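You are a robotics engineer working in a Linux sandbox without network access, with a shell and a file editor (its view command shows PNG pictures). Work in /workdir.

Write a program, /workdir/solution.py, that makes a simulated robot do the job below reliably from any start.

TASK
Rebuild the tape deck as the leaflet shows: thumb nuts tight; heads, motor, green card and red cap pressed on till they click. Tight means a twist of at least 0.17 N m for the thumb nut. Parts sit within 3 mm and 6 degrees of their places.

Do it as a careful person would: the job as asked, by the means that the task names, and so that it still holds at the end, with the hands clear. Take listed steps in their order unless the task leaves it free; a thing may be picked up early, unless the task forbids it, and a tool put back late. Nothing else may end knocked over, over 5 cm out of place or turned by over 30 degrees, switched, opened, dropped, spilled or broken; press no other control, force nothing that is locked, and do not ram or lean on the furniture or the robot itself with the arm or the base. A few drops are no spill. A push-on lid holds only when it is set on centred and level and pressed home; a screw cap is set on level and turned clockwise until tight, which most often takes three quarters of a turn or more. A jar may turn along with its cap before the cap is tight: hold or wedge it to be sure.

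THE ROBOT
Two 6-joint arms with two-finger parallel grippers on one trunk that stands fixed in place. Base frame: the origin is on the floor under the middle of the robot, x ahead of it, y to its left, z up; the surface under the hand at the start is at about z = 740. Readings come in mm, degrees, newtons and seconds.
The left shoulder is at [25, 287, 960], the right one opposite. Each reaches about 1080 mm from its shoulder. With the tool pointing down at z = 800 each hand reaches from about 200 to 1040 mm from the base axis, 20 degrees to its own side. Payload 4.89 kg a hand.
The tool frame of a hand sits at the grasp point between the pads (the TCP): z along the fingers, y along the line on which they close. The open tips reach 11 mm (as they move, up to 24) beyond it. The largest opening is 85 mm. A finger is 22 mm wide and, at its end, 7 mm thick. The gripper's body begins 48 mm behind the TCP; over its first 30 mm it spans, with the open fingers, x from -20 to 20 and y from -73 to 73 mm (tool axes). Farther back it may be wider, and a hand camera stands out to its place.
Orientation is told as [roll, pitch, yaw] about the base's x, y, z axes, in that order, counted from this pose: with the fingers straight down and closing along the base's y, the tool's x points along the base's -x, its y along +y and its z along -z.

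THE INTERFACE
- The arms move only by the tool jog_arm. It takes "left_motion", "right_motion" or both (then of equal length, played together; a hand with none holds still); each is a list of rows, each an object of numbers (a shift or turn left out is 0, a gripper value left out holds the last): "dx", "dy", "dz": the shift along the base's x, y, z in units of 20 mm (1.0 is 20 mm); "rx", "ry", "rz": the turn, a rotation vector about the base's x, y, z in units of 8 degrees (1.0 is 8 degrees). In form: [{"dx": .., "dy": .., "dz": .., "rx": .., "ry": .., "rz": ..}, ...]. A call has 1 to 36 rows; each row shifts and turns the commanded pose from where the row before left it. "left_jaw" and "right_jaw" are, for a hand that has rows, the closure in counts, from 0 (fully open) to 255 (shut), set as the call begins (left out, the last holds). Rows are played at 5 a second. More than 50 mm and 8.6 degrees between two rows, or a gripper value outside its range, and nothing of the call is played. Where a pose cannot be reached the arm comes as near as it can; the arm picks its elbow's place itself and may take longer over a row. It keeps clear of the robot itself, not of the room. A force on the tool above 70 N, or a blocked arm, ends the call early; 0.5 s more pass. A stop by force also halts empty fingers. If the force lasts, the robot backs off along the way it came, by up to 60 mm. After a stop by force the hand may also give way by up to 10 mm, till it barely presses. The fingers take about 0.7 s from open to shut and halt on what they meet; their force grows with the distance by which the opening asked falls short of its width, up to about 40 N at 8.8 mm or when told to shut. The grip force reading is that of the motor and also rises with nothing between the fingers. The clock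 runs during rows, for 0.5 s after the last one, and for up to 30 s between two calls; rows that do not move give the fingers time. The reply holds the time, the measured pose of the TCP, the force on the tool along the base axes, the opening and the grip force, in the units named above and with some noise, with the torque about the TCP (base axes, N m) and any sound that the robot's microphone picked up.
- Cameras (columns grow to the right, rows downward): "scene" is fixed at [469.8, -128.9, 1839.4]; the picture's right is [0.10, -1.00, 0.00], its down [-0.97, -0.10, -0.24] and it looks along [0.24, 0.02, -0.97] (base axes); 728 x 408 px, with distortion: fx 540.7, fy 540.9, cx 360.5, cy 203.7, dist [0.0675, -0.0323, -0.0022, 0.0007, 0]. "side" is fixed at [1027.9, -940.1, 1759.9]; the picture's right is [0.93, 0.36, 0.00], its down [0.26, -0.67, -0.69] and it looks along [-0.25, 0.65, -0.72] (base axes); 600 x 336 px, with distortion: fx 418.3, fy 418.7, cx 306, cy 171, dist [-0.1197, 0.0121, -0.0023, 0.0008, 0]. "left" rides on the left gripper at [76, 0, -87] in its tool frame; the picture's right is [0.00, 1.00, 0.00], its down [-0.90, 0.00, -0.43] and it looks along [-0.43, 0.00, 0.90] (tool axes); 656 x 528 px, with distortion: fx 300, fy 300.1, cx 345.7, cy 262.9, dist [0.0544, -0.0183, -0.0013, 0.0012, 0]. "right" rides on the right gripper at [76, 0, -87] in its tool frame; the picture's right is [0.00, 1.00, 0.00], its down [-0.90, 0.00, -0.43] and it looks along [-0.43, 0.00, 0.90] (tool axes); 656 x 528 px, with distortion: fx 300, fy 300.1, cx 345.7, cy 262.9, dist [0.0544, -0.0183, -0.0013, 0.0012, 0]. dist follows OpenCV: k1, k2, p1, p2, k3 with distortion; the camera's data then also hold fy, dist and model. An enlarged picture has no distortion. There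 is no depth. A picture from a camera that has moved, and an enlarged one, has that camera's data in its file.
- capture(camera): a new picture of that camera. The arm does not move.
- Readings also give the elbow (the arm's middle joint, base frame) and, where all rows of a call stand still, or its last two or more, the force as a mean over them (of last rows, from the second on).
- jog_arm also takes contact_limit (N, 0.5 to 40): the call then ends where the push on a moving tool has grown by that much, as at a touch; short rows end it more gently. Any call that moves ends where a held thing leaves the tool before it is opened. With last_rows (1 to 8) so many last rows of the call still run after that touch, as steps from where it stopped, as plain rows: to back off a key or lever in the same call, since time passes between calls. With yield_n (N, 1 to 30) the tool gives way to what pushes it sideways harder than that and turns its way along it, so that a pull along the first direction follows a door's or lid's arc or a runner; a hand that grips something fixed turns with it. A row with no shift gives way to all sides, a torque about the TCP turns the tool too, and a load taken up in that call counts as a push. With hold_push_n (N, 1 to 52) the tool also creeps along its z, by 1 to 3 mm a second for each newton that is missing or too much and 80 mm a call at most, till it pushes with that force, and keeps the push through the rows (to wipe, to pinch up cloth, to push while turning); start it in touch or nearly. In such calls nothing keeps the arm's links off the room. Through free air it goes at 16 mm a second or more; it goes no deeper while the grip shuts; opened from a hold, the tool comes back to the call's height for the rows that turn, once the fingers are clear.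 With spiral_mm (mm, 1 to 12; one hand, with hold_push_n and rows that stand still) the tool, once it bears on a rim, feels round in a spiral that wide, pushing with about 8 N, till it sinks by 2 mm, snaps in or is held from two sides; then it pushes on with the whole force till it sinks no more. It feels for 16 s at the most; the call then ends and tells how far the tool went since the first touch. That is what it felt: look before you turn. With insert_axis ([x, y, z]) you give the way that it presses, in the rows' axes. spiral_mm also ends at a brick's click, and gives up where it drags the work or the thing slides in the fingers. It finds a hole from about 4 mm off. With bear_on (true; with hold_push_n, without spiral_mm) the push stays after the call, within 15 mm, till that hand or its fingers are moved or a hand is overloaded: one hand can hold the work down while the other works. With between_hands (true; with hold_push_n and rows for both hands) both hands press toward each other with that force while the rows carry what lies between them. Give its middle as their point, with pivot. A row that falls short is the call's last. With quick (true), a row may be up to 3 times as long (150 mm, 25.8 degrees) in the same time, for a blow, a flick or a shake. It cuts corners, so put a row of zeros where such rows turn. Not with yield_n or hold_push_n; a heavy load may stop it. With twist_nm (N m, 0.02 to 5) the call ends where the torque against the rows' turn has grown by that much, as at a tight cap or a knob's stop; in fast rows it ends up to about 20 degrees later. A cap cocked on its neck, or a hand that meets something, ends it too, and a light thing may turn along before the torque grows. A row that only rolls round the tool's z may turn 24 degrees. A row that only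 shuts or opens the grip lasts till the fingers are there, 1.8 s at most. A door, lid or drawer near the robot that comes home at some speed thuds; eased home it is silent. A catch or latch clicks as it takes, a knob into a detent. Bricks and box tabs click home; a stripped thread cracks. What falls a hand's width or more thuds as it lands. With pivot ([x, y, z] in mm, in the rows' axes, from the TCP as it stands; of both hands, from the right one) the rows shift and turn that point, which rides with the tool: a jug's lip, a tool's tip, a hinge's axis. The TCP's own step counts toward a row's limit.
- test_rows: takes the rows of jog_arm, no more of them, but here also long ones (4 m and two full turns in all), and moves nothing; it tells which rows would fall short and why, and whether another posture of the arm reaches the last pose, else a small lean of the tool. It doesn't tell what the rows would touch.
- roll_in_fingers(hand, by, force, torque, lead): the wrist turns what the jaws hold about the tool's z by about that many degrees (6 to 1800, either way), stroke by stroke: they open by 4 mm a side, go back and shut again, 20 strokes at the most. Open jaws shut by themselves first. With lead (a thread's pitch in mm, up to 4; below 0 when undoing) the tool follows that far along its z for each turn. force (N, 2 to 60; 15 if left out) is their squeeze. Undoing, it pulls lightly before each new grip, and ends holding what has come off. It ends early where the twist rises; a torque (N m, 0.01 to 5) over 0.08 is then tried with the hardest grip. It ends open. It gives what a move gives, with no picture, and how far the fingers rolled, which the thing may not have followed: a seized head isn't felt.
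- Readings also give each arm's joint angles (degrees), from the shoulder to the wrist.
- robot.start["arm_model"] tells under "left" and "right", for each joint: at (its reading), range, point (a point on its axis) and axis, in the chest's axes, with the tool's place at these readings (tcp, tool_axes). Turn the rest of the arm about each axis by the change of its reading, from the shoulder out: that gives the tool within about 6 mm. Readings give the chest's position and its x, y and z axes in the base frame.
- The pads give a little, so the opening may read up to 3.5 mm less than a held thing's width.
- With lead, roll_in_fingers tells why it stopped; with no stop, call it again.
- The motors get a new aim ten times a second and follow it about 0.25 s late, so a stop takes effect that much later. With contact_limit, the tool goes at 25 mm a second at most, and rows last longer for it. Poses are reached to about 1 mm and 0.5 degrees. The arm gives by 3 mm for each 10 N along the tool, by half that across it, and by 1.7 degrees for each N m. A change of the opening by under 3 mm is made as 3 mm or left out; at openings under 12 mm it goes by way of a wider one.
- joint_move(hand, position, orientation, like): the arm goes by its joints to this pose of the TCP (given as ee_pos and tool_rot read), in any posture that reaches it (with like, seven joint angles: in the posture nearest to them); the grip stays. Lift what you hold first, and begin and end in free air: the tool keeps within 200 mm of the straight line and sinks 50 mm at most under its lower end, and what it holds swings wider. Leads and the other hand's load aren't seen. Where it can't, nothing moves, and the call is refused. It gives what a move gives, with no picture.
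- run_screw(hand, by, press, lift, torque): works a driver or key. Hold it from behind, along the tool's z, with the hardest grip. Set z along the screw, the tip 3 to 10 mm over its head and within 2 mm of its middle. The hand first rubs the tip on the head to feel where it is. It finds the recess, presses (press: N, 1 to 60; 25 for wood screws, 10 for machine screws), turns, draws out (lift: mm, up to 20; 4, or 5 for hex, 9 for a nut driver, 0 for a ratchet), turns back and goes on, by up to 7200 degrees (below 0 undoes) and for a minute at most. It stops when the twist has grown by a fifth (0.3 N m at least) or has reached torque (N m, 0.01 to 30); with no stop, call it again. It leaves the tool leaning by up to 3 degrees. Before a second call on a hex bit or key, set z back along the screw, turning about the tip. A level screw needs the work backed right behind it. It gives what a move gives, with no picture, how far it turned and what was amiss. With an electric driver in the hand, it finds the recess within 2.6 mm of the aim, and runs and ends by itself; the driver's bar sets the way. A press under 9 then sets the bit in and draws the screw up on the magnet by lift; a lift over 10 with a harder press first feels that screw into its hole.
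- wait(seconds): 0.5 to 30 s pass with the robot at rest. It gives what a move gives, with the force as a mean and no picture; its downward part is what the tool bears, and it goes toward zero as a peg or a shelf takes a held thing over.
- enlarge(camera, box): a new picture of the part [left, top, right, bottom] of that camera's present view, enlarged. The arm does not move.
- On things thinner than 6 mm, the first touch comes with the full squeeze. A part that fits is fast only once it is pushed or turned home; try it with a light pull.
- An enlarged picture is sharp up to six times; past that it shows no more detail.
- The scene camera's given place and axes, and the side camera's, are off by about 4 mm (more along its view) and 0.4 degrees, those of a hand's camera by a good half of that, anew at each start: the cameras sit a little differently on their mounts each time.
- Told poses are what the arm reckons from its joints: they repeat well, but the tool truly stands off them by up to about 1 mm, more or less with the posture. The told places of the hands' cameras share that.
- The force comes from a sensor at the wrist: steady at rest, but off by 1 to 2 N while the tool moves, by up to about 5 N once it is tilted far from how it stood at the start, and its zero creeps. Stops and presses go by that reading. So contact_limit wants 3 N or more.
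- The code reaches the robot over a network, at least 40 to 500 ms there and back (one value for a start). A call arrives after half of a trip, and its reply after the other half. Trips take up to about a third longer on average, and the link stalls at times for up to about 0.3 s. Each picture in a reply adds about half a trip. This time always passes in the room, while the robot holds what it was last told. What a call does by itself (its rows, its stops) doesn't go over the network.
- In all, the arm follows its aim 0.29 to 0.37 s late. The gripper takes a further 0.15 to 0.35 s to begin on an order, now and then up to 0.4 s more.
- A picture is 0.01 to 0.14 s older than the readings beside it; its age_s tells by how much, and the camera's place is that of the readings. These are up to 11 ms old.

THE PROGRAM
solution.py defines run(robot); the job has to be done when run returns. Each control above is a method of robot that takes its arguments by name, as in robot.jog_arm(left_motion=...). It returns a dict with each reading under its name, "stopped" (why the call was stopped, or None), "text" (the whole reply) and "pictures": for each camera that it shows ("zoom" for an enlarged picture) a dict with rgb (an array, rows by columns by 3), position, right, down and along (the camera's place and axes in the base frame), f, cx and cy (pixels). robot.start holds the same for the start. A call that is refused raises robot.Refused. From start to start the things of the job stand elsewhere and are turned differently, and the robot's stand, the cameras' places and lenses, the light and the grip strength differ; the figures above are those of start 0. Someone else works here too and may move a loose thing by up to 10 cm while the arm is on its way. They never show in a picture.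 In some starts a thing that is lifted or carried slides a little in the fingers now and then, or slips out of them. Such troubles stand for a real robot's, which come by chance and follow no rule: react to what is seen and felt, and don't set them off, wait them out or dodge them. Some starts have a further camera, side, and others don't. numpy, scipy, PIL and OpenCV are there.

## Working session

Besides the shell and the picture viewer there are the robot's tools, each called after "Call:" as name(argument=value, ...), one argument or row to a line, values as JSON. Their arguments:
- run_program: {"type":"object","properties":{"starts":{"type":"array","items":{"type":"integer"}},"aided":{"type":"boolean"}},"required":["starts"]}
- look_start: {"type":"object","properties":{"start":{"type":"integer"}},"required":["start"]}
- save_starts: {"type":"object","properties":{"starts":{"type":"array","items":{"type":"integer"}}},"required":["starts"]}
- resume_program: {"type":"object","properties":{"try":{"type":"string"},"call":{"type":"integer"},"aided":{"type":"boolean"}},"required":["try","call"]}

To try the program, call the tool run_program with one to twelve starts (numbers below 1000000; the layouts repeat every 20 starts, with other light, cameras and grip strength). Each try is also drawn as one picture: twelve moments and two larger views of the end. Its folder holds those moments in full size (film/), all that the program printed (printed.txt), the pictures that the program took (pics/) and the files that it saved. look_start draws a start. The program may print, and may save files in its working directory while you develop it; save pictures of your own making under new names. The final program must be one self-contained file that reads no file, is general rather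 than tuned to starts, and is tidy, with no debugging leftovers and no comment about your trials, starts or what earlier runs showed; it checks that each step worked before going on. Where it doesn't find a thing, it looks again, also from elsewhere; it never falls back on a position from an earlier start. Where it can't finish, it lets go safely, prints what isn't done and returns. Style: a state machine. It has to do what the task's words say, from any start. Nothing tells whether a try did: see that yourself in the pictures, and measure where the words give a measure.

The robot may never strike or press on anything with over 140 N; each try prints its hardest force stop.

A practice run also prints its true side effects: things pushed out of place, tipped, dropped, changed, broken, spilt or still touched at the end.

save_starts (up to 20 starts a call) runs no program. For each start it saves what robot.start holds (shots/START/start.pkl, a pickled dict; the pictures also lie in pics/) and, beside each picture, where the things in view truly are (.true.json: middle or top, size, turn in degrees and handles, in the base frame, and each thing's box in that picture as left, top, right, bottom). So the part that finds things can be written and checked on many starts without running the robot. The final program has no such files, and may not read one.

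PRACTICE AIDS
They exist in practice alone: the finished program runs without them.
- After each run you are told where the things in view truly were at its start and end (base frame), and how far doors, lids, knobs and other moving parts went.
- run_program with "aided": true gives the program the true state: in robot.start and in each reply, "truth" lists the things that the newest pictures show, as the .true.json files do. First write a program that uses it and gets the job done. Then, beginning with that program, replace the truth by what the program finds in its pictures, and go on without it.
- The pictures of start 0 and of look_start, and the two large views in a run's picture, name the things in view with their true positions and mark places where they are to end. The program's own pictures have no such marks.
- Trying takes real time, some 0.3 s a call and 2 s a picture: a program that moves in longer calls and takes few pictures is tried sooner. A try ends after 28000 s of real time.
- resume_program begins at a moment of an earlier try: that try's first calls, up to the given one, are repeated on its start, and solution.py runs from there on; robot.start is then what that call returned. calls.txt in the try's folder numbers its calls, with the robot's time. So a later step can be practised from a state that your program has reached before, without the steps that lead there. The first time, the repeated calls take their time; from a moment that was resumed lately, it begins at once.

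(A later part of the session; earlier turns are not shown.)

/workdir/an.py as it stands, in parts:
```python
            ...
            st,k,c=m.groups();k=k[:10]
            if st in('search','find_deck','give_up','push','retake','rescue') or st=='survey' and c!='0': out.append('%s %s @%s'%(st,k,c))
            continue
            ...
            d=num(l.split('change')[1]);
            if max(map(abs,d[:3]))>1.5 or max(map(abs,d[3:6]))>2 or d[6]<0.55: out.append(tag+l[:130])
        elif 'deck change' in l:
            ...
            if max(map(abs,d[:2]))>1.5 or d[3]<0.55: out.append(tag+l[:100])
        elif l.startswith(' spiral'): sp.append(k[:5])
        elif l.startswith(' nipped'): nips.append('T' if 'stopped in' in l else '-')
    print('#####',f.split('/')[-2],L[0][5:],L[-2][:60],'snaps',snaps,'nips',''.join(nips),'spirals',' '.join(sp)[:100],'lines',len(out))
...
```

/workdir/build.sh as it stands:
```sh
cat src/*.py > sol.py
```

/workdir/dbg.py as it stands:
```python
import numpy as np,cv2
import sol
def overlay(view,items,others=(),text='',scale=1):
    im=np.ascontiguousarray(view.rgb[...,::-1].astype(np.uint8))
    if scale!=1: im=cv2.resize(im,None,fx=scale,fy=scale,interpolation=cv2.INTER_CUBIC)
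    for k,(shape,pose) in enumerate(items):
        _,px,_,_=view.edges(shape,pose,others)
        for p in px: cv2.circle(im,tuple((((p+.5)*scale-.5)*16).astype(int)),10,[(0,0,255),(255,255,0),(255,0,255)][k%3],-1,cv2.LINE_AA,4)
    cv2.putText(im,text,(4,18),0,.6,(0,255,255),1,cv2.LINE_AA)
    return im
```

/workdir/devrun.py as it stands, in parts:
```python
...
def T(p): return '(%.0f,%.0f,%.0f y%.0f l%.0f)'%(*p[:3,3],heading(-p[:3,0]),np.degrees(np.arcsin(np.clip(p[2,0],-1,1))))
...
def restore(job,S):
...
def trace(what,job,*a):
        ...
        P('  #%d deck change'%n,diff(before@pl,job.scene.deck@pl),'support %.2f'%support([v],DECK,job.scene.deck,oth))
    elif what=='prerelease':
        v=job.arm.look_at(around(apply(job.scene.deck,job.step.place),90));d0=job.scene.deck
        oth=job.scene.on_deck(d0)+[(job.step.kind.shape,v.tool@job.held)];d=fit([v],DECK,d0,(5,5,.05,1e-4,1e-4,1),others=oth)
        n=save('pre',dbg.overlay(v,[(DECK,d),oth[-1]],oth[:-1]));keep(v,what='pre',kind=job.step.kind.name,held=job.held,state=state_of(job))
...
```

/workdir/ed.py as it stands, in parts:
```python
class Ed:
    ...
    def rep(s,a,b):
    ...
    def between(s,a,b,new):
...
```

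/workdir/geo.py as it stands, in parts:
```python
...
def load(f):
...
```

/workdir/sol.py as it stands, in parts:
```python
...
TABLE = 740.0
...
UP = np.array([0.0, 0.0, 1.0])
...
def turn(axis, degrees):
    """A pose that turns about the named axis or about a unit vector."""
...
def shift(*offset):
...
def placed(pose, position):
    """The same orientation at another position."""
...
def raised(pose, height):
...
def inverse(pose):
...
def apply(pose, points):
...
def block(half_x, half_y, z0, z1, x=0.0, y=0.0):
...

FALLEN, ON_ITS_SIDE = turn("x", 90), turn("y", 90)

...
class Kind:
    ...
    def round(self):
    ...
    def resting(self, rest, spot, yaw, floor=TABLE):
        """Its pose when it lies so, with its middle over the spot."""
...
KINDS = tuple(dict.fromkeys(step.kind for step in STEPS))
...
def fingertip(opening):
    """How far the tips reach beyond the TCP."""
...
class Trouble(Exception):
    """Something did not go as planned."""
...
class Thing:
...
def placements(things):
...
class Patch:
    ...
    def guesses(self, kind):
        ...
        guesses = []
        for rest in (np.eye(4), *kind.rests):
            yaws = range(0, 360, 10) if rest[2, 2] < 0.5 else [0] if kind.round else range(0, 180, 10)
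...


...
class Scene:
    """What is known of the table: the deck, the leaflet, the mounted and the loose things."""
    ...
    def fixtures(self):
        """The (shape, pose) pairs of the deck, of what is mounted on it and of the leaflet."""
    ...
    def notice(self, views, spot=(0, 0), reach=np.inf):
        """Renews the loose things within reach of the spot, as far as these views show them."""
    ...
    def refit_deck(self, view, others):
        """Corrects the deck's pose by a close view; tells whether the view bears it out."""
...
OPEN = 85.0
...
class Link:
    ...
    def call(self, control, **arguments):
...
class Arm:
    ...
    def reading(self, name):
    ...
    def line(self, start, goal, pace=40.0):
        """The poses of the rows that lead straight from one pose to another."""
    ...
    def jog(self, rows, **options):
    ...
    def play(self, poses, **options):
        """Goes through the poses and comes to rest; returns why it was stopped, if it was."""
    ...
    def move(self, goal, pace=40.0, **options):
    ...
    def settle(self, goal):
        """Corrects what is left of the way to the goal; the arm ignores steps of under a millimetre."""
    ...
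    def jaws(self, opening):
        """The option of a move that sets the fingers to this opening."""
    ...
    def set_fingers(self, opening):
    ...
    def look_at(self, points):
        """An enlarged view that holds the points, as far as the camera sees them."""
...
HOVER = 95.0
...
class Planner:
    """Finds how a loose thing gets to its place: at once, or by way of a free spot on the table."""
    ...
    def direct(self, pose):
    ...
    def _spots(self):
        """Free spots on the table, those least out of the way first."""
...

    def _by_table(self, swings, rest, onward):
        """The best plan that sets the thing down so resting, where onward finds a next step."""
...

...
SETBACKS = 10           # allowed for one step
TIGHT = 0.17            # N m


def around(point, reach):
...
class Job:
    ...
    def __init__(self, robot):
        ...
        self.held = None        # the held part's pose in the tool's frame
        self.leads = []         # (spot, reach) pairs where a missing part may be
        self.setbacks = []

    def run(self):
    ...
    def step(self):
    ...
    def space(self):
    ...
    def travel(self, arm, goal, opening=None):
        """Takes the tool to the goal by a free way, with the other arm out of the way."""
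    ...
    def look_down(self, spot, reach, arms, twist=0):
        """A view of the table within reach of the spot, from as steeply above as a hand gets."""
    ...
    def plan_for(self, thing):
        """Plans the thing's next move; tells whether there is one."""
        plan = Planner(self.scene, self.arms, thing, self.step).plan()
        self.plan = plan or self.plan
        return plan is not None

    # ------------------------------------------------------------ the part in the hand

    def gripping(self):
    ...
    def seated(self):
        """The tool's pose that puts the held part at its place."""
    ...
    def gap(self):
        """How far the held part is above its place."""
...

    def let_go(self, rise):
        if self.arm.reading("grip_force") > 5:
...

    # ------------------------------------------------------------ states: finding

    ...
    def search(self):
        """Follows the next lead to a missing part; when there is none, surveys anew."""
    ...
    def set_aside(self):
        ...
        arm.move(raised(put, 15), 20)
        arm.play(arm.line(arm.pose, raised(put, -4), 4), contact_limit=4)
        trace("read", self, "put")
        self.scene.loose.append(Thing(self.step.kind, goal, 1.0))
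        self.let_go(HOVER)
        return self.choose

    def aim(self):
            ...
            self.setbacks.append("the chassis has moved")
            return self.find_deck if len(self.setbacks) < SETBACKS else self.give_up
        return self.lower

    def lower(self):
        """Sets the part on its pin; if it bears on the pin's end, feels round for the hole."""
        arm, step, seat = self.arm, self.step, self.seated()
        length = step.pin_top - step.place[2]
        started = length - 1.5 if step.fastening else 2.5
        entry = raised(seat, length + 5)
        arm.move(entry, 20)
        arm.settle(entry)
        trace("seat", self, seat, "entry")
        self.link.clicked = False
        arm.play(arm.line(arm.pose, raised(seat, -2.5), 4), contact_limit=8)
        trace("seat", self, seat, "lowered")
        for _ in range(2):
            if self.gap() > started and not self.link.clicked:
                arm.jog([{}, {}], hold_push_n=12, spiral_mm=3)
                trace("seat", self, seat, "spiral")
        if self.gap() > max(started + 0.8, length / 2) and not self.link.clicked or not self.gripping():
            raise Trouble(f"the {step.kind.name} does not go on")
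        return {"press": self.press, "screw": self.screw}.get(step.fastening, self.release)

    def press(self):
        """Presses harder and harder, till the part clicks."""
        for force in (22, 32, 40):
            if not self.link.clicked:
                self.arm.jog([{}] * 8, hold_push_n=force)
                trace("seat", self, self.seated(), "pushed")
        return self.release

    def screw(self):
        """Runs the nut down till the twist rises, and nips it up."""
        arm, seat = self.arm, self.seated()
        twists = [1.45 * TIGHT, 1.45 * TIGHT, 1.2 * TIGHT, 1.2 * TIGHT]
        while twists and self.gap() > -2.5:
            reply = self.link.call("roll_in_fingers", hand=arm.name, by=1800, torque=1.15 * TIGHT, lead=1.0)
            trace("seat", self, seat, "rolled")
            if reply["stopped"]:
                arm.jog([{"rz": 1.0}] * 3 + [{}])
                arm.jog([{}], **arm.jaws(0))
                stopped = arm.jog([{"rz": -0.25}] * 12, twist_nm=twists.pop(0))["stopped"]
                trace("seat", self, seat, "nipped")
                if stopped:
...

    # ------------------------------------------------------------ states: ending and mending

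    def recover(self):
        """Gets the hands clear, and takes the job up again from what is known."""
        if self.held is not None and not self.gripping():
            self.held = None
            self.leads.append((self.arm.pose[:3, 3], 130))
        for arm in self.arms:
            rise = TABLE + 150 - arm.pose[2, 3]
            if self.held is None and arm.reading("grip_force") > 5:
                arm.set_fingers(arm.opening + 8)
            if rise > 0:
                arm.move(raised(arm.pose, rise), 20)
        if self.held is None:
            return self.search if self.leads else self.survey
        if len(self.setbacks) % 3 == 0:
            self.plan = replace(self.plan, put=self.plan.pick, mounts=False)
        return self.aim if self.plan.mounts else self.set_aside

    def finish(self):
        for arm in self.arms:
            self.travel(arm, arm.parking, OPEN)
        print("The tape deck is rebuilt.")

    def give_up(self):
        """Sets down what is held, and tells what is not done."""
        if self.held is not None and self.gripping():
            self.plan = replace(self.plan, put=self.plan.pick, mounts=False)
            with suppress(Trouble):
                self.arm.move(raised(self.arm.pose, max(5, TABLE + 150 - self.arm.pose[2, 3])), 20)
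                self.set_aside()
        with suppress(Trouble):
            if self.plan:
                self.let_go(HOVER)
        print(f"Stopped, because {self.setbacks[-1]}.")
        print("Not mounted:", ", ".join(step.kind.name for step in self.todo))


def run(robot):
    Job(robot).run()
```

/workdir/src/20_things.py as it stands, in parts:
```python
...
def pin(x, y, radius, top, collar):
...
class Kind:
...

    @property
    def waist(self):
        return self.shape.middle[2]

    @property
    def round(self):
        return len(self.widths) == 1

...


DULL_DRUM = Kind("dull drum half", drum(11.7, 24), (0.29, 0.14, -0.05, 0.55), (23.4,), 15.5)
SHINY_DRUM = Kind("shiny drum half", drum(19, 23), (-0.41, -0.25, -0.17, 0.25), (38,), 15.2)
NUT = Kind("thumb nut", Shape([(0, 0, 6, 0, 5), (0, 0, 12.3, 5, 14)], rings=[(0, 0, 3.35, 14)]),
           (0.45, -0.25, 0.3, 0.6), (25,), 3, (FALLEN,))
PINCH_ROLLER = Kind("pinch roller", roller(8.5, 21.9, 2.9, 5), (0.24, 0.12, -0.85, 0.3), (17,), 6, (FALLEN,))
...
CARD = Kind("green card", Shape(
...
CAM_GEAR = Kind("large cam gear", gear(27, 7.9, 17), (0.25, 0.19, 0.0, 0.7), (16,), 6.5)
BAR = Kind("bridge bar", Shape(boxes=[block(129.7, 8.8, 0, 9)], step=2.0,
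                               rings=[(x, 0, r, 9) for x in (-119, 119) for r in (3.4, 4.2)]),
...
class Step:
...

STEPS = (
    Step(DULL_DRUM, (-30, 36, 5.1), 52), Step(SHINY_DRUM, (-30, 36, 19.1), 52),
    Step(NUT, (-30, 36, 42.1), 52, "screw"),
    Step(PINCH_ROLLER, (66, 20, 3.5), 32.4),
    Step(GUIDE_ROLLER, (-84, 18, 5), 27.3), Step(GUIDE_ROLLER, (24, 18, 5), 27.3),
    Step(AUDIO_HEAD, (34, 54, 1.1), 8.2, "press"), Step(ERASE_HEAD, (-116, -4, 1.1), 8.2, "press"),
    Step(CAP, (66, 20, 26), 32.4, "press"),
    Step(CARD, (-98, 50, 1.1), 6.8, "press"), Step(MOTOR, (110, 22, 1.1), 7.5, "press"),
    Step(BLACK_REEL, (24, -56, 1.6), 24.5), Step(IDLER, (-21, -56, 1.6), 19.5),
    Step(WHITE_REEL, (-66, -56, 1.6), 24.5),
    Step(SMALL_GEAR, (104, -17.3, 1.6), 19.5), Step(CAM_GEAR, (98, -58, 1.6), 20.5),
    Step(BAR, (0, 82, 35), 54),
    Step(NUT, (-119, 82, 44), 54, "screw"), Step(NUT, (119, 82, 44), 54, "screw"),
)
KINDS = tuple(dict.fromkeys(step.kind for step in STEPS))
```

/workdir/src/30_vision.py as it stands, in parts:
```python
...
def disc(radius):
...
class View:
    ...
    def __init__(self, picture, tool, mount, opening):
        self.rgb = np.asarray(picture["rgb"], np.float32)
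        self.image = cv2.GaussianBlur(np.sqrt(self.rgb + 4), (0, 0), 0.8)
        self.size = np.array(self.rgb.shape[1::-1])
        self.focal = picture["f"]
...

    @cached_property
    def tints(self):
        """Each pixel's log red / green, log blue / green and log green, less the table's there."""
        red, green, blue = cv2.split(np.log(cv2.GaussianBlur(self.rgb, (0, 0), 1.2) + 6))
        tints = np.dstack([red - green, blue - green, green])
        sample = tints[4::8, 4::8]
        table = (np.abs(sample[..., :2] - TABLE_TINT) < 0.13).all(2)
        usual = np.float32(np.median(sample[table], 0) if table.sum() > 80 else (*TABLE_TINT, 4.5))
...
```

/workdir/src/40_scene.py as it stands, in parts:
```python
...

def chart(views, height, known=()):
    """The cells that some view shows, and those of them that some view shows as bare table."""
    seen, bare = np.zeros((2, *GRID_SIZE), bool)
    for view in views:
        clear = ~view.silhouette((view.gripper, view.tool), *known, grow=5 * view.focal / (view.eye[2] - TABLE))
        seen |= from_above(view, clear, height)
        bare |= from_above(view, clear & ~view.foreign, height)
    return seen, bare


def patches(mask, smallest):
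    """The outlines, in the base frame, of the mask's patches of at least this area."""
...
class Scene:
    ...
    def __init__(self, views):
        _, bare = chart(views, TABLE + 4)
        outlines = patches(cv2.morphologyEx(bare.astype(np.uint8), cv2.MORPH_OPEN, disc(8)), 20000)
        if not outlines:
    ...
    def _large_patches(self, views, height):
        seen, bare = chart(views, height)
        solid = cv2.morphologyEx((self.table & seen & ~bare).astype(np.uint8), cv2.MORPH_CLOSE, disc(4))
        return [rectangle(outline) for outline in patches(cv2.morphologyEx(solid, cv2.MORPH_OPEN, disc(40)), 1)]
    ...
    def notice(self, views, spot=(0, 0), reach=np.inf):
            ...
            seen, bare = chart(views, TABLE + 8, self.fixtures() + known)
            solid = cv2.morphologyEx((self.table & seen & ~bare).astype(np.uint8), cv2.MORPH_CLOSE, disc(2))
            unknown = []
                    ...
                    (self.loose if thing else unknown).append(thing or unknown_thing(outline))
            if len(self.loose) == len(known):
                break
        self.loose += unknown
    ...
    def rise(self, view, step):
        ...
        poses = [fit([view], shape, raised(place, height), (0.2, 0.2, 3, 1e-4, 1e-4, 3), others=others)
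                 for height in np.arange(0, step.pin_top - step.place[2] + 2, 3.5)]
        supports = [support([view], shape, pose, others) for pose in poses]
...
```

```bash
cd /workdir && cat tmp/lv.py; python3 - <<'E'
import pickle,cv2,numpy as np,glob
ims=[]
for r,n in (('019_start44',2),('019_start40',2),('019_start43',4),('019_start44',156),('019_start41',2),('019_start46',4)):
    d=pickle.load(open('/workdir/runs/%s/views/%03d.pkl'%(r,n),'rb'));ims.append(d['pic']['rgb'][:527,:656,::-1])
cv2.imwrite('tmp/o.png',cv2.resize(np.vstack([np.hstack(ims[:3]),np.hstack(ims[3:])]),None,fx=.7,fy=.7,interpolation=cv2.INTER_AREA))
E
```

```text
import sys,pickle;sys.path.insert(0,'/workdir')
import numpy as np,cv2,sol,dbg
from sol import *
np.set_printoptions(precision=2,suppress=True,linewidth=200)
K={k.name:k for k in KINDS}
def lv(run,n):
    d=pickle.load(open('/workdir/runs/%s/views/%03d.pkl'%(run,n),'rb'))
    v=View(d['pic'],d['tool'],d['mount'],d['opening']);v.opening=d['opening'];return v,d
def diff(a,b): return np.r_[b[:3,3]-a[:3,3],rotation_between(a,b)]
```

View /workdir/tmp/o.png

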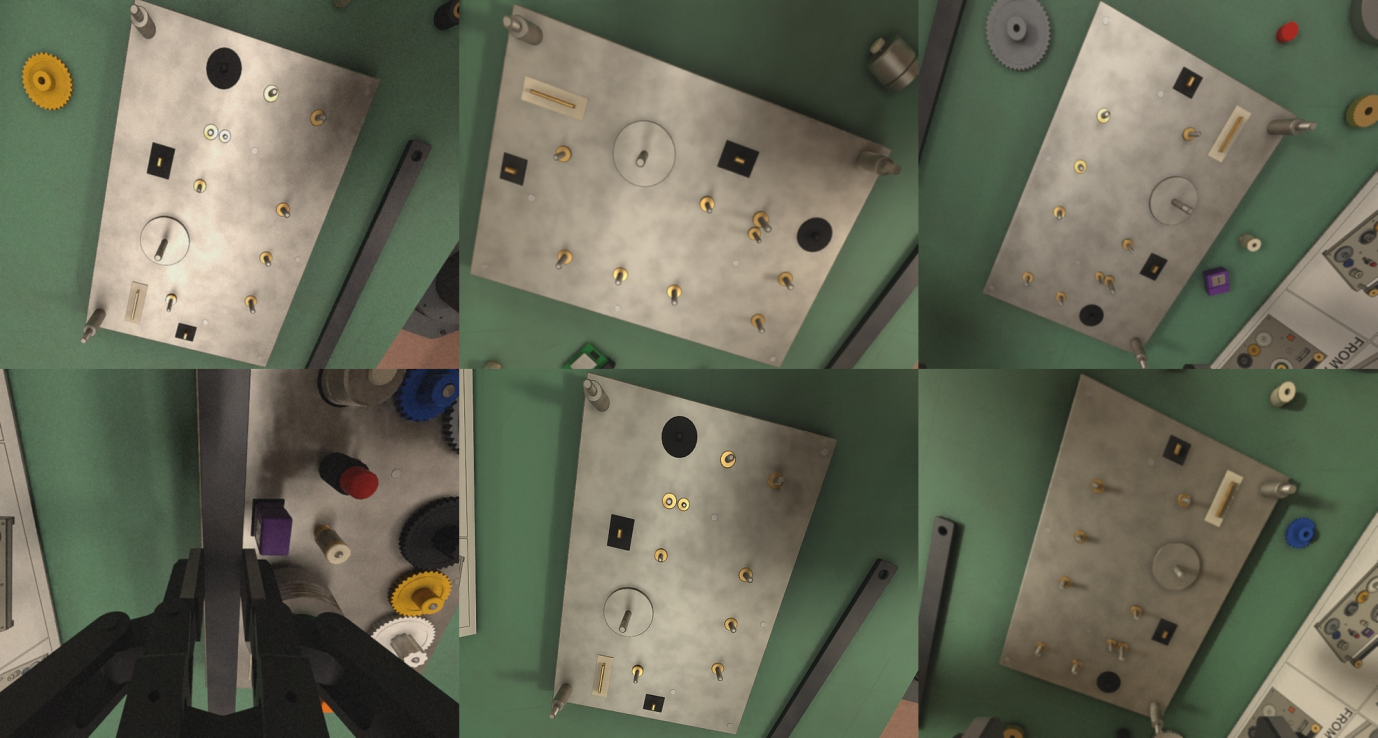

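```bash
cd /workdir && cat ed.py && cp -r src tmp/src_019 && python3 - <<'E'
from ed import Ed
e=Ed('src/20_things.py')
e.rep('block(129.7, 8.8, 0, 9)','block(129.7, 9, 0, 9)')
e.rep('''    @property
    def hover(self):''','''    @property
    def length(self):
        """How far the part goes onto its pin."""
        return self.pin_top - self.place[2]

    @property
    def hover(self):''')
e.between('STEPS = (','KINDS =','''STEPS = (
    Step(DULL_DRUM, (-30, 36, 6.1), 52), Step(SHINY_DRUM, (-30, 36, 20), 52),
    Step(NUT, (-30, 36, 42.8), 52, "screw"),
    Step(PINCH_ROLLER, (66, 20, 3.6), 32.4),
    Step(GUIDE_ROLLER, (-84, 18, 4.8), 27.3), Step(GUIDE_ROLLER, (24, 18, 4.8), 27.3),
    Step(AUDIO_HEAD, (34, 54, 1.3), 8.2, "press"), Step(ERASE_HEAD, (-116, -4, 1.3), 8.2, "press"),
    Step(CAP, (66, 20, 26), 32.4, "press"),
    Step(CARD, (-98, 50, 1.3), 6.8, "press"), Step(MOTOR, (110, 22, 1.5), 7.5, "press"),
    Step(BLACK_REEL, (24, -56, 1.9), 24.5), Step(IDLER, (-21, -56, 1.9), 19.5),
    Step(WHITE_REEL, (-66, -56, 1.9), 24.5),
    Step(SMALL_GEAR, (104, -17.3, 1.9), 19.5), Step(CAM_GEAR, (98, -58, 1.9), 20.5),
    Step(BAR, (0, 82, 35.4), 54),
    Step(NUT, (-119, 82, 44.4), 54, "screw"), Step(NUT, (119, 82, 44.4), 54, "screw"),
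)
''')
e=Ed('src/40_scene.py')
e.rep('np.arange(0, step.pin_top - step.place[2] + 2, 3.5)','np.arange(0, step.length + 2, 3.5)')
e=Ed('src/30_vision.py')
e.rep('''        self.rgb = np.asarray(picture["rgb"], np.float32)
        self.image = cv2.GaussianBlur(np.sqrt(self.rgb + 4), (0, 0), 0.8)
''','''        self.rgb = np.asarray(picture["rgb"])
''')
e.rep('''    @cached_property
    def tints(self):''','''    @cached_property
    def image(self):
        """The picture smoothed, with its grain evened out between dark and bright."""
        return cv2.GaussianBlur(np.sqrt(np.float32(self.rgb) + 4), (0, 0), 0.8)

    @cached_property
    def tints(self):''')
e.rep('np.log(cv2.GaussianBlur(self.rgb, (0, 0), 1.2) + 6)','np.log(cv2.GaussianBlur(np.float32(self.rgb), (0, 0), 1.2) + 6)')
E
grep -n "rgb" dbg.py | head; tail -30 src/20_things.py | head -12
```

```text
class Ed:
    def __init__(s,p): s.p='/workdir/'+p;s.s=open(s.p).read()
    def rep(s,a,b):
        assert s.s.count(a)==1,(s.s.count(a),a)
        s.s=s.s.replace(a,b);open(s.p,'w').write(s.s)
    def between(s,a,b,new):
        assert s.s.count(a)==1,(s.s.count(a),a)
        i=s.s.index(a);j=s.s.index(b,i+1);s.s=s.s[:i]+new+s.s[j:];open(s.p,'w').write(s.s)
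4:    im=np.ascontiguousarray(view.rgb[...,::-1].astype(np.uint8))
    place: tuple            # of its foot
    pin_top: float
    fastening: str = ""

    @property
    def length(self):
        """How far the part goes onto its pin."""
        return self.pin_top - self.place[2]

    @property
    def hover(self):
        """How far above its place the part is held for a look at both."""
```

```bash
cd /workdir && python3 - <<'E'
from ed import Ed
e=Ed('src/60_plan.py')
s=e.s;i=s.index('    def _by_table(')
e.s=s[:i]+'''    def _by_table(self, pose, swings, rest, onward):
        """The best plan that takes the thing from this pose and sets it down so resting, at a spot
        from which onward finds a next move."""
        kind, picks, best = self.thing.kind, {}, None
        for arm in self.arms:
            for pick in self.picks(arm, pose, swings):
                held = inverse(pick.pick) @ pose
                picks.setdefault((arm, *np.round(held[:3, 2], 1)), (pick, held))
        picks = sorted(picks.values(), key=lambda entry: entry[0].cost)[:8]
        for detour, spot in self._spots() if picks else ():
            if best and detour + picks[0][0].cost + 2 > best.cost:
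                break
            goals = [kind.resting(rest, spot, yaw) for yaw in range(0, 360, 30)]
            plans = [(min((self._put(pick, goal @ inverse(held), detour) for pick, held in picks),
                          key=lambda plan: plan.cost), goal) for goal in goals]
            for plan, goal in sorted(plans, key=lambda entry: entry[0].cost):
                if plan.cost < (best.cost if best else np.inf) and onward(goal):
                    best = plan
        return best

    def _put(self, pick, put, detour):
        lean = np.degrees(np.arccos(min(1.0, -put[2, 2])))
        cost = self.space.cost(pick.arm, put, pick.width + 10) if lean < 66 else np.inf
        return replace(pick, cost=pick.cost + detour + (lean / 30) ** 2 + cost, put=put)

    def stand_up(self, pose, swings=(-45, 45)):
        return self._by_table(pose, swings, STANDING, self.direct)

    def plan(self):
        """The next move of the thing, or None if no hand can take it where it lies."""
        pose = self.thing.pose
        if self.thing.upright:
            return self.direct(pose) or self.stand_up(pose, range(-60, 61, 10))
        return (self.stand_up(pose, [sign * swing for sign in (1, -1) for swing in range(25, 70, 10)])
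                or self._by_table(pose, range(-150, 151, 10), placed(pose, 0), self.stand_up))
'''
open(e.p,'w').write(e.s)
e=Ed('src/20_things.py')
e.rep('FALLEN, ON_ITS_SIDE = turn("x", 90), turn("y", 90)','STANDING, FALLEN, ON_ITS_SIDE = np.eye(4), turn("x", 90), turn("y", 90)')
e=Ed('src/40_scene.py')
e.rep('for rest in (np.eye(4), *kind.rests):','for rest in (STANDING, *kind.rests):')

e=Ed('src/70_job.py')
e.rep('''        self.leads = []         # (spot, reach) pairs where a missing part may be
        self.setbacks = []
''','''        self.seat = None        # the tool's pose when it set the part on its pin
        self.tight = False      # whether the nut on that pin has stood the twist
        self.leads = []         # (spot, reach) pairs where a missing part may be
        self.moves = 0          # of this step's part from one spot of the table to another
        self.setbacks = []
''')
e.rep('''        plan = Planner(self.scene, self.arms, thing, self.step).plan()
        self.plan = plan or self.plan
''','''        plan = Planner(self.scene, self.arms, thing, self.step).plan()
        if not plan and len(self.setbacks) > 1:
            self.scene.loose = [other for other in self.scene.loose if other.kind in KINDS]
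            plan = Planner(self.scene, self.arms, thing, self.step).plan()
        self.plan = plan or self.plan
''')
e.between('    def let_go(','    # ------------------------------------------------------------ states: finding','''    def let_go(self, height):
        """Opens the fingers a little and takes the tool straight up to this height."""
        arm = self.arm
        if arm.reading("grip_force") > 5:
            arm.set_fingers(arm.opening + 8)
        self.held = None
        arm.move(raised(arm.pose, max(0, height - arm.pose[2, 3])), 20)

    def take_back(self):
        """Makes the plan end where it began, on the table."""
        self.plan = replace(self.plan, put=self.plan.pick, mounts=False)
        return self.set_aside

    def rise_in(self, view):
        """How far above its place the view shows the step's part; None if it is not on its pin."""
        step, scene = self.step, self.scene
        before = scene.deck
        scene.refit_deck(view, [(step.kind.shape, scene.deck @ shift(*step.place))])
        trace("deck", self, view, before)
        return scene.rise(view, step)

''')
e.rep('''        arm.play(arm.line(arm.pose, raised(put, -4), 4), contact_limit=4)
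        trace("read", self, "put")
        self.scene.loose.append(Thing(self.step.kind, goal, 1.0))
        self.let_go(HOVER)
        return self.choose
''','''        arm.play(arm.line(arm.pose, raised(put, -7), 4), contact_limit=4)
        trace("read", self, "put")
        self.scene.loose.append(Thing(self.step.kind, goal, 1.0))
        self.let_go(put[2, 3] + HOVER)
        self.moves += 1
        if self.moves > 3:
            raise Trouble(f"the {self.step.kind.name} does not come to lie well")
        return self.choose
''')
e.rep('''            return self.find_deck if len(self.setbacks) < SETBACKS else self.give_up
        return self.lower
''','''            return self.find_deck if len(self.setbacks) < SETBACKS else self.give_up
        return self.lower if self.held[2, 2] < -np.cos(np.radians(4)) else self.take_back()
''')
e.between('    def lower(self):','    # ------------------------------------------------------------ states: ending','''    def lower(self):
        """Sets the part on its pin; if it bears on the pin's end, feels round for the hole."""
        arm, step, seat = self.arm, self.step, self.seated()
        entry = raised(seat, step.length + 5)
        arm.move(entry, 20)
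        arm.settle(entry)
        trace("seat", self, seat, "entry")
        self.link.clicked = self.tight = False
        arm.play(arm.line(arm.pose, raised(seat, -3.5), 4), contact_limit=8)
        trace("seat", self, seat, "lowered")

        def above(height):
            return self.gripping() and not self.link.clicked and self.gap() > height

        if above(step.length - 1.5 if step.fastening else 2):
            arm.jog([{}] * 8, hold_push_n=22 if step.fastening == "press" else 12)
            trace("seat", self, seat, "eased")
        for _ in range(2):
            if above(step.length - 1.5):
                arm.jog([{}, {}], hold_push_n=12, spiral_mm=3)
                trace("seat", self, seat, "spiral")
        for force in (22, 32, 40) if step.fastening == "press" else ():
            if above(-np.inf):
                arm.jog([{}] * 8, hold_push_n=force)
                trace("seat", self, seat, "pushed")
        if not self.link.clicked:
            if not above(-2.7):
                raise Trouble(f"the {step.kind.name} has missed its pin")
            if above(step.length - 0.7 if step.fastening else 3):
                raise Trouble(f"the {step.kind.name} does not go on")
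        self.seat = arm.pose
        return self.screw if step.fastening == "screw" else self.release

    def screw(self):
        """Runs the nut down till the twist rises, and nips it up."""
        arm, seat = self.arm, self.seated()
        twists = [1.45 * TIGHT, 1.45 * TIGHT, 1.2 * TIGHT, 1.2 * TIGHT]
        while twists and self.gap() > -4:
            reply = self.link.call("roll_in_fingers", hand=arm.name, by=1800, torque=1.15 * TIGHT, lead=PITCH)
            trace("seat", self, seat, "rolled")
            if reply["stopped"]:
                self.tight |= "torque asked" in reply["stopped"]
                arm.jog([{"rz": 1.0}] * 3 + [{}])
                arm.jog([{}], **arm.jaws(0))
                stopped = arm.jog([{"rz": -0.25}] * 12, twist_nm=twists.pop(0))["stopped"]
                trace("seat", self, seat, "nipped")
                if stopped:
                    self.tight = True
                    break
        self.seat = arm.pose
        return self.release

    def release(self):
        trace("prerelease", self)
        self.let_go(self.seat[2, 3] + self.step.hover)
        return self.check

    def check(self):
        """Looks whether the part sits at its place, in doubt also from another side."""
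        step, arm = self.step, self.arm
        middle = apply(self.scene.deck @ shift(*step.place), step.kind.shape.middle)
        reach = max(45, step.kind.shape.radius + 5)
        rise = self.rise_in(arm.look_at(around(middle, reach)))
        if not self.link.clicked and (rise is None or rise > 2.5):
            trace("DOUBT", self, rise)
            rise = self.rise_in(self.look_down(middle, reach + 15, [arm], 90))
        if step.fastening == "press" and not self.link.clicked:
            return self.retake if rise is None else self.push
        if step.fastening == "press" or (rise is not None and rise <= 2.5 and (self.tight or not step.fastening)):
            return self.next_step
        return self.retake

    def push(self):
        """Presses a part home with the shut fingertips on its top."""
        arm, step = self.arm, self.step
        top = apply(self.scene.deck, step.place) + UP * (step.kind.shape.outline[:, 2].max() + fingertip(0))
        top = placed(self.seat, top)
        self.travel(arm, raised(top, step.hover))
        arm.move(raised(top, 14), 20, **arm.jaws(0))
        arm.play(arm.line(arm.pose, raised(top, -2), 4), contact_limit=6)
        for force in (30, 52):
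            if not self.link.clicked:
                arm.jog([{}] * 10, hold_push_n=force)
                trace("seat", self, top, "pushed top")
        arm.move(raised(top, step.hover), 20)
        arm.set_fingers(OPEN)
        rise = self.rise_in(arm.look_at(around(top[:3, 3] - UP * 35, 45)))
        if not self.link.clicked and (rise is None or rise > 1.5):
            raise Trouble(f"the {step.kind.name} does not click")
        return self.next_step

    def retake(self):
        """Takes a part that does not sit right up again from where it was let go."""
        arm, step, seat = self.arm, self.step, self.seat
        self.setbacks.append(f"the {step.kind.name} does not sit right")
        if len(self.setbacks) >= SETBACKS:
            return self.give_up
        self.travel(arm, raised(seat, step.hover), self.plan.width + 8)
        self.seat = None
        self.leads.append((seat[:3, 3], 130))
        arm.move(raised(seat, 20))
        arm.play(arm.line(arm.pose, seat, 5), contact_limit=6)
        arm.jog([{}], **arm.jaws(0))
        if step.fastening == "screw" and self.gripping():
            for _ in range(3):
                reply = self.link.call("roll_in_fingers", hand=arm.name, by=-1800, torque=0.5, lead=-PITCH)
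                trace("seat", self, seat, "undone")
                if self.gripping():
                    break
        if not self.gripping():
            raise Trouble(f"the fingers missed the {step.kind.name}")
        self.leads.pop()
        self.held = inverse(self.plan.pick) @ self.plan.thing.pose
        arm.move(raised(arm.pose, step.hover), 20)
        return self.aim

    def next_step(self):
        self.scene.mounted.append(self.todo.pop(0))
        self.seat, self.moves, self.setbacks = None, 0, []
        return self.choose

''')
e.between('    def recover(self):','    def finish(self):','''    def recover(self):
        """Gets the hands clear, and takes the job up again from what is known."""
        if self.seat is not None:
            return self.release
        if self.held is not None and not self.gripping():
            self.held = None
            self.leads.append((self.arm.pose[:3, 3], 130))
        for arm in self.arms:
            rise = TABLE + 150 - arm.pose[2, 3]
            if self.held is None and arm.reading("grip_force") > 5:
                arm.set_fingers(arm.opening + 8)
            if rise > 0:
                arm.move(raised(arm.pose, rise), 20)
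        if self.held is None:
            return self.search if self.leads else self.survey
        if self.plan.mounts:
            return self.aim if len(self.setbacks) % 3 else self.take_back()
        return self.set_aside

''')
e.between('    def give_up(self):','def run(robot):','''    def give_up(self):
        """Sets down what is held, and tells what is not done."""
        with suppress(Trouble):
            if self.held is not None and self.seat is None and self.gripping():
                self.arm.move(raised(self.arm.pose, max(5, TABLE + 150 - self.arm.pose[2, 3])), 20)
                self.take_back()()
        with suppress(Trouble):
            if self.plan:
                self.let_go(TABLE + 150)
        print(f"Stopped, because {self.setbacks[-1]}.")
        print("Not mounted:", ", ".join(step.kind.name for step in self.todo))


''')
e.rep('''TIGHT = 0.17            # N m
''','''TIGHT = 0.17            # N m
PITCH = 1.0             # of the nuts' thread
''')
e=Ed('an.py')
e.rep("or d[6]<0.55: out","or d[6]<(0.3 if re.search('reel|gear|cam',k) else 0.5): out")
e.rep("if max(map(abs,d[:3]))>1.5 or","if max(map(abs,d[:3]))>(3.5 if st=='pick' else 1.5) or")
e.rep("elif l.startswith(' spiral'): sp.append(k[:5])","elif l.startswith(' spiral'): sp.append(k[:5])\n        elif l.startswith(' eased'): sp.append('e'+k[:1])")
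e.rep("'retake','rescue')","'retake','rescue','search_deck')")
e=Ed('devrun.py')
e.rep("    elif what=='prerelease':\n","    elif what=='prerelease':\n        if job.held is None: return\n")
E
sh build.sh; python3 -m pyflakes sol.py 2>&1 | grep -v "'trace'"; cat > tmp/pl2.py <<'E'
import sys,time,pickle;sys.path[:0]=['/workdir','/workdir/tmp']
import devrun
from sol import *
from reach import arms
def desc(p):
    return '%s %.1f w%.0f %s>%s'%(p.arm.name[0],p.cost,p.width,devrun.T(p.pick),devrun.T(p.put))
class J: pass
for run,c in (('019_start41',232),('019_start46',170)):
    j=J();j.arms=arms(0);devrun.restore(j,pickle.load(open('/workdir/runs/%s/ck/%d.pkl'%(run,c),'rb')));sc=j.scene
    for st in j.todo:
        t=[t for t in sc.loose if t.kind is st.kind][0];out=[];t0=time.time()
        for k in range(4):
            p=Planner(sc,j.arms,t,st).plan()
            if not p: out.append('NONE');break
            if p.mounts: out.append(desc(p) if p.cost>4 else 'ok');break
            out.append(desc(p));t.pose=p.put@inverse(p.pick)@t.pose
        sc.loose.remove(t);sc.mounted.append(st)
        if out!=['ok']: print('  ',st.kind.name,'%.1fs'%(time.time()-t0),' | '.join(out))
E
python3 tmp/pl2.py
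```

```text
python3.13: No module named pyflakes
   erase head 1.8s l 10.9 w16 (812,230,767 y161 l-25)>(785,243,761 y60 l65) | ok
   red cap 5.0s l 2.2 w13 (843,262,765 y-0 l-0)>(650,275,765 y0 l-0) | r 5.7 w13 (650,275,765 y0 l-0)>(831,-140,815 y17 l0)
   green card 2.9s l 6.2 w40 (679,191,764 y3 l-50)>(694,200,765 y-0 l45) | l 4.4 w8 (675,200,780 y-90 l-0)>(855,25,806 y-88 l-0)
   motor 3.5s r 5.7 w24 (635,-244,765 y-58 l45)>(637,-225,768 y-0 l-45) | ok
   black reel table 0.5s l 2.6 w17 (1001,276,773 y0 l-20)>(921,175,773 y-0 l-20) | ok
   small gear 2.6s l 2.0 w13 (793,355,770 y0 l-0)>(700,225,770 y-0 l-0) | r 5.5 w13 (700,225,770 y-0 l-0)>(795,-179,796 y2 l0)
   large cam gear 1.9s l 1.9 w16 (826,153,770 y-0 l-0)>(675,200,770 y-0 l-0) | ok
   thumb nut 7.1s r 4.0 w25 (984,-481,768 y-15 l-20)>(846,124,768 y15 l-20) | ok
   audio head 4.2s r 1.6 w22 (899,-382,765 y16 l0)>(875,-325,765 y-74 l0) | r 6.7 w22 (879,-338,766 y-74 l45)>(857,-275,766 y-0 l-45) | ok
   erase head 3.5s r 6.0 w16 (544,257,766 y69 l-45)>(541,241,766 y-30 l45) | ok
   green card 3.8s l 5.9 w40 (698,250,764 y15 l50)>(681,225,765 y-0 l-45) | ok
   motor 4.5s r 6.3 w24 (806,-460,765 y-87 l45)>(712,-225,768 y-0 l-45) | ok
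```

```bash
cd /workdir && python3 - <<'E'
from ed import Ed
e=Ed('src/70_job.py')
e.rep('''        self.held = inverse(self.plan.pick) @ self.plan.thing.pose
        arm.move(raised(arm.pose, step.hover), 20)
''','''        self.held = inverse(self.plan.pick) @ self.plan.thing.pose
        self.look_at_held(lifted=False)
        arm.move(raised(arm.pose, step.hover), 20)
''')
E
sh build.sh; python3 -c "import sol"; cat solution.py; timeout 500 python3 tmp/sv.py 20 21 22 23 24 25 26 27 28 29 2>&1 | tail -30 | cut -c1-200
```

```text
import sys; sys.path[:0]=['/workdir','/workdir/tmp']
import devrun
def run(robot): devrun.main(robot)
20 deck [755.7 -59.7 764. ] 179.0 [757.0, -58.0, 779.0] 179.0 leaf [922.  -10.2 740. ] 2.1 t 1.5 1.7 19
    audio h_ 0.86; black r 0.78; bridge  0.86; dull dr 0.95; erase h_ 0.89; green c_ 0.75; guide r 0.94; guide r 0.98; idler g 0.78; large c 0.78; motor_ 0.78; pinch r 0.85; red cap 0.97; shiny d 0.90
21 deck [807.9 -74.5 764. ] -88.0 [809.0, -75.0, 779.0] -88.0 leaf [ 992.6 -185.6  740. ] 3.2 t 1.4 1.9 19
    audio h_ 0.93; black r 0.79; bridge  0.89; dull dr 0.86; erase h_ 0.90; green c_ 0.75; guide r 0.86; guide r 0.89; idler g 0.71; large c 0.83; motor_ 0.76; pinch r 0.88; red cap 0.86; shiny d 0.94
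22 deck [707.2 -44.1 764. ] -91.4 [710.0, -42.0, 779.0] -91.0 leaf [874. -66. 740.] 0.0 t 1.4 1.8 19
    audio h_ 0.80; black r 0.80; bridge  0.85; dull dr 0.94; erase h_ 0.97; green c_ 0.80; guide r 0.87; guide r 0.90; idler g 0.63; large c 0.81; motor_ 0.62; pinch r 0.92; red cap 0.99; shiny d 0.93
23 deck [796.   87.1 764. ] -90.0 [800.0, 86.0, 779.0] -90.0 leaf [994.2 127.  740. ] -2.9 t 1.5 2.1 19
    audio h_ 0.98; black r 0.77 !!reel table [699.9 443.5 750.5] d6; bridge  0.84; dull dr 0.95; erase h_ 0.89; green c_ 0.75; guide r 0.90; guide r 0.93; idler g 0.75; large c 0.77 !!large cam gear [
24 deck [724.2 -43.3 764. ] -85.9 [725.0, -44.0, 779.0] -86.0 leaf [933.8 -61.8 740. ] -2.3 t 1.5 1.9 19
    audio h_ 0.93; black r 0.83; bridge  0.84 !!bridge bar [568.9 -24.6 744.5] d6; dull dr 0.86; erase h_ 0.78; green c_ 0.80; guide r 0.90; guide r 0.92; idler g 0.82; large c 0.82; motor_ 0.70; red 
25 deck [ 714.  -125.2  764. ] 106.5 [711.0, -125.0, 779.0] 107.0 leaf [906.7 -77.8 740. ] -8.4 t 1.5 1.7 18
    audio h_ 0.94; black r 0.80; bridge  0.92; dull dr 0.95; erase h_ 0.96; green c_ 0.74; guide r 0.94; idler g 0.74; large c 0.79; motor_ 0.83; pinch r 0.90; red cap 0.99; shiny d 0.93; small g 0.75
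26 deck [691.4 -15.2 764. ] -89.6 [690.0, -16.0, 779.0] -90.0 leaf [883.5   5.9 740. ] -0.2 t 1.4 2.0 19
    audio h_ 0.90; black r 0.75; bridge  0.89; dull dr 0.96; erase h_ 0.91; green c_ 0.77; guide r 0.88; guide r 0.97; idler g 0.66; large c 0.88; motor_ 0.88; pinch r 0.79; red cap 0.97; shiny d 0.90
27 deck [710.6  20.7 764. ] -0.4 [712.0, 22.0, 779.0] -1.0 leaf [912.4 -71.4 740. ] 0.2 t 1.5 1.9 18
    audio h_ 0.92; black r 0.84; bridge  0.95; dull dr 0.94; erase h_ 0.81; green c_ 0.71; guide r 0.92; guide r 0.93; idler g 0.77; large c 0.86; pinch r 0.82; red cap 0.98; shiny d 0.94; small g 0.7
28 deck [687.4  74.5 764. ] -87.2 [688.0, 76.0, 779.0] -87.0 leaf [883.8  82.2 740. ] 1.6 t 1.5 2.0 19
    audio h_ 0.85; black r 0.80; bridge  0.92; dull dr 0.94; erase h_ 0.94; green c_ 0.79; guide r 0.87; guide r 0.94; idler g 0.76; large c 0.83; motor_ 0.63; pinch r 0.90; red cap 0.93; shiny d 0.93
29 deck [ 733.3 -113.5  764. ] -87.8 [736.0, -113.0, 779.0] -88.0 leaf [ 922.4 -127.2  740. ] 1.5 t 1.6 1.9 19
    audio h_ 0.89; black r 0.85; bridge  0.94; dull dr 0.90 !!dull drum half [931.  297.1 752. ] d6; erase h_ 0.83; green c_ 0.78; guide r 0.90; guide r 0.91; idler g 0.64; large c 0.79; motor_ 0.87; 
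```

```bash
cd /workdir && cat tmp/sv.py; timeout 100 python3 tmp/sv.py 27 2>&1 | tail -3
```

```text
import sys,time;sys.path.insert(0,'/workdir/tmp')
from mos import *
np.set_printoptions(precision=1,suppress=True,linewidth=200)
for s in map(int,sys.argv[1:]):
    V,th=views(s);t0=time.time()
    sc=Scene(V);t1=time.time();sc.notice(V)
    print(s,'deck',sc.deck[:3,3],round(heading(sc.deck[:,0]),1),th[0]['centre'],th[0]['yaw'],'leaf',sc.leaflet[:3,3],round(heading(sc.leaflet[:,0]),1),'t %.1f %.1f'%(t1-t0,time.time()-t1),len(sc.loose))
    out=[]
    for t in sc.loose:
        q=min(th,key=lambda q:distance(q['centre'],t.middle));d=distance(q['centre'],t.middle)
        ok=(d<6 and set(t.kind.name.split())&set(q['name'].split())) or (d>20 and t.kind in(NUT,CARD))
        out.append('%s%s %.2f'%(t.kind.name[:7],'' if t.upright else '_',t.likeness)+('' if ok else ' !!%s %s d%.0f'%(q['name'],t.middle,d)))
    print('   ','; '.join(sorted(out)))
27 deck [710.6  20.7 764. ] -0.4 [712.0, 22.0, 779.0] -1.0 leaf [912.4 -71.4 740. ] 0.2 t 1.6 2.1 18
    audio h_ 0.92; black r 0.84; bridge  0.95; dull dr 0.94; erase h_ 0.81; green c_ 0.71; guide r 0.92; guide r 0.93; idler g 0.77; large c 0.86; pinch r 0.82; red cap 0.98; shiny d 0.94; small g 0.72; thumb n 0.82; thumb n 0.85; thumb n 0.90; white r 0.74
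```

```bash
cd /workdir && cat tmp/mos.py | head -30; cat > tmp/q.py <<'E'
import sys;sys.path.insert(0,'/workdir/tmp')
from mos import *
import dbg
V,th=views(27);sc=Scene(V);sc.notice(V)
q=[q for q in th if 'motor' in q['name']][0];print(q)
p=np.array(q['centre'],float);ims=[]
for v in V:
    px=v.project(p)[0]
    if v.inside(px,30):
        im=dbg.overlay(v,sc.fixtures()+placements(sc.loose));f=np.repeat(v.foreign[...,None],3,2).astype(np.uint8)*255
        c=lambda a:cv2.resize(cv2.getRectSubPix(a,(120,120),tuple(px)),(240,240))
        ims.append(np.vstack([c(im),c(f)]))
cv2.imwrite('tmp/o.png',np.hstack(ims))
E
python3 tmp/q.py
```

```text
import pickle,numpy as np,sys
sys.path.insert(0,'/workdir')
from sol import *
from mont import mont
M=np.eye(4);a=np.radians(25.47);M[:3,:3]=np.array([[0,1,0],[-np.cos(a),0,-np.sin(a)],[-np.sin(a),0,np.cos(a)]]).T;M[:3,3]=[76,0,-87]
def views(s):
    L=pickle.load(open(f'/workdir/runs/009_start{s}/log.pkl','rb'));V=[]
    for h,(p,R),o,pic in L['survey']:
        T=np.eye(4);T[:3,:3]=R;T[:3,3]=p;v=View(pic,T,M,o);v.hand=h;V.append(v)
    return V,L['truth']
if __name__=='__main__':
  ims=[]
  for s in map(int,sys.argv[1:]):
    V,th=views(s)
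    xs=np.arange(1250,250,-2.);ys=np.arange(750,-750,-2.)
    X,Y=np.meshgrid(xs,ys,indexing='ij');P=np.stack([X,Y,X*0+745],-1)
    best=np.full(X.shape,9.);out=np.zeros(X.shape+(3,),np.float32)
    for v in V:
        px,d=v.project(P);ok=v.inside(px)
        c=np.hypot(X-v.eye[0],Y-v.eye[1])/(v.eye[2]-740)
        ok&=c<best;best[ok]=c[ok]
        im=cv2.remap(v.rgb,px.astype(np.float32),None,cv2.INTER_LINEAR);out[ok]=im[ok]
    ims.append(out[...,::-1].astype(np.uint8))
  mont(ims,'/workdir/tmp/mos.png',2)
{'name': 'loading motor', 'centre': [686.0, -365.0, 752.0], 'size': [24.0, 24.0, 33.0], 'yaw': -101.0, 'tilt': 90, 'foot_top_z': [740.0, 764.0]}
```

View /workdir/tmp/o.png

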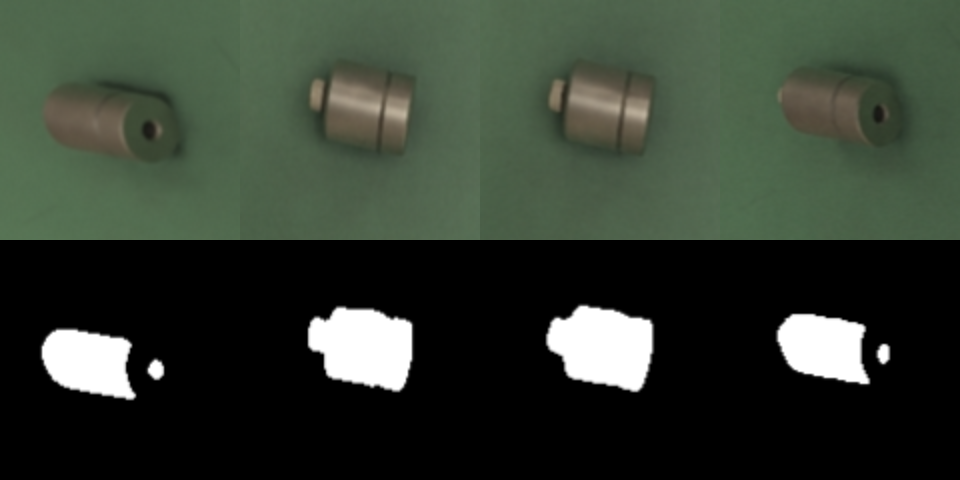

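```bash
cd /workdir && python3 - <<'E'
from ed import Ed
e=Ed('src/40_scene.py')
e.between('def chart(','def patches(','''def chart(views, height, known=()):
    """For each cell, how many views show it, and how many of them show it as bare table."""
    seen, bare = np.zeros((2, *GRID_SIZE), np.uint8)
    for view in views:
        clear = ~view.silhouette((view.gripper, view.tool), *known, grow=5 * view.focal / (view.eye[2] - TABLE))
        seen += from_above(view, clear, height)
        bare += from_above(view, clear & ~view.foreign, height)
    return seen, bare


''')
e.rep('cv2.morphologyEx(bare.astype(np.uint8), cv2.MORPH_OPEN, disc(8))','cv2.morphologyEx(np.minimum(bare, 1), cv2.MORPH_OPEN, disc(8))')
e.rep('''        solid = cv2.morphologyEx((self.table & seen & ~bare).astype(np.uint8), cv2.MORPH_CLOSE, disc(4))''','''        solid = cv2.morphologyEx(np.uint8(self.table & (seen > 0) & (bare == 0)), cv2.MORPH_CLOSE, disc(4))''')
e.rep('''        for _ in range(3):
            known = placements(self.loose)''','''        for dissent in (0, 0.5, 0.5):       # shiny parts mirror the table in some views
            known = placements(self.loose)''')
e.rep('''            solid = cv2.morphologyEx((self.table & seen & ~bare).astype(np.uint8), cv2.MORPH_CLOSE, disc(2))''','''            solid = np.uint8(self.table & (seen > 0) & (bare <= dissent * seen))
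            solid = cv2.morphologyEx(solid, cv2.MORPH_CLOSE, disc(2))''')
e.rep('''            if len(self.loose) == len(known):
''','''            if dissent and len(self.loose) == len(known):
''')
e=Ed('tmp/sv.py')
e.rep("    print('   ','; '.join(sorted(out)))","    print('   ','; '.join(o for o in sorted(out) if ('!!' in o and not o.endswith((' d6',' d7'))) or float(o.split(' !!')[0].split()[-1])<0.66))")
E
sh build.sh; timeout 500 python3 tmp/sv.py 20 21 22 23 24 25 26 27 28 29 2>&1 | sed 's/deck.*leaf//' | cut -c1-250
```

```text
20  [922.  -10.2 740. ] 2.1 t 1.6 1.9 19
    
21  [ 992.6 -185.6  740. ] 3.2 t 1.6 2.0 19
    
22  [874. -66. 740.] 0.0 t 1.5 1.7 19
    idler g 0.63; motor_ 0.62
23  [994.2 127.  740. ] -2.9 t 1.4 1.9 19
    pinch r 0.55
24  [933.8 -61.8 740. ] -2.3 t 1.4 1.8 19
    unknown 0.00 !!pinch roller [ 608.5 -243.2  752.5] d1
25  [906.7 -77.8 740. ] -8.4 t 1.5 2.0 19
    
26  [883.5   5.9 740. ] -0.2 t 1.5 2.0 19
    
27  [912.4 -71.4 740. ] 0.2 t 1.5 2.1 19
    
28  [883.8  82.2 740. ] 1.6 t 1.5 2.1 19
    motor_ 0.63; white r 0.64
29  [ 922.4 -127.2  740. ] 1.5 t 1.5 1.9 19
    idler g 0.64
```

```bash
cd /workdir && cat > tmp/q.py <<'E'
import sys;sys.path.insert(0,'/workdir/tmp')
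from mos import *
import dbg
ims=[]
for s in (23,24):
  V,th=views(s);sc=Scene(V);sc.notice(V)
  q=[q for q in th if 'pinch' in q['name']][0];print(q)
  p=np.array(q['centre'],float)
  for v in V:
    px=v.project(p)[0]
    if v.inside(px,30):
        im=dbg.overlay(v,sc.fixtures()+placements(sc.loose));f=np.repeat(v.foreign[...,None],3,2).astype(np.uint8)*255
        c=lambda a:cv2.resize(cv2.getRectSubPix(a,(80,80),tuple(px)),(160,160))
        ims.append(np.vstack([c(np.ascontiguousarray(v.rgb[...,::-1].astype(np.uint8))),c(f)]));print(v.tints[int(px[1]),int(px[0])])
cv2.imwrite('tmp/o.png',np.hstack(ims))
E
python3 tmp/q.py
```

```text
{'name': 'pinch roller', 'centre': [801.0, -180.0, 751.0], 'size': [17.0, 17.0, 22.0], 'yaw': -125.0, 'tilt': 0, 'foot_top_z': [740.0, 762.0]}
[ 0.39891958 -0.03460598 -0.46690798]
[ 0.34798932 -0.09374738 -0.23549032]
[ 0.3359604   0.08096337 -0.6530199 ]
[ 0.44894195 -0.21046019 -0.7138872 ]
{'name': 'pinch roller', 'centre': [608.0, -243.0, 751.0], 'size': [17.0, 17.0, 22.0], 'yaw': -172.0, 'tilt': 0, 'foot_top_z': [740.0, 762.0]}
[ 0.42345572 -0.09736609 -0.21995258]
[ 0.37670898  0.02192521 -0.5103674 ]
[ 0.36906433 -0.04350853 -0.36535454]
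[ 0.432055   -0.12222934 -0.04391718]
[ 0.38468623 -0.02845716 -0.30628395]
```

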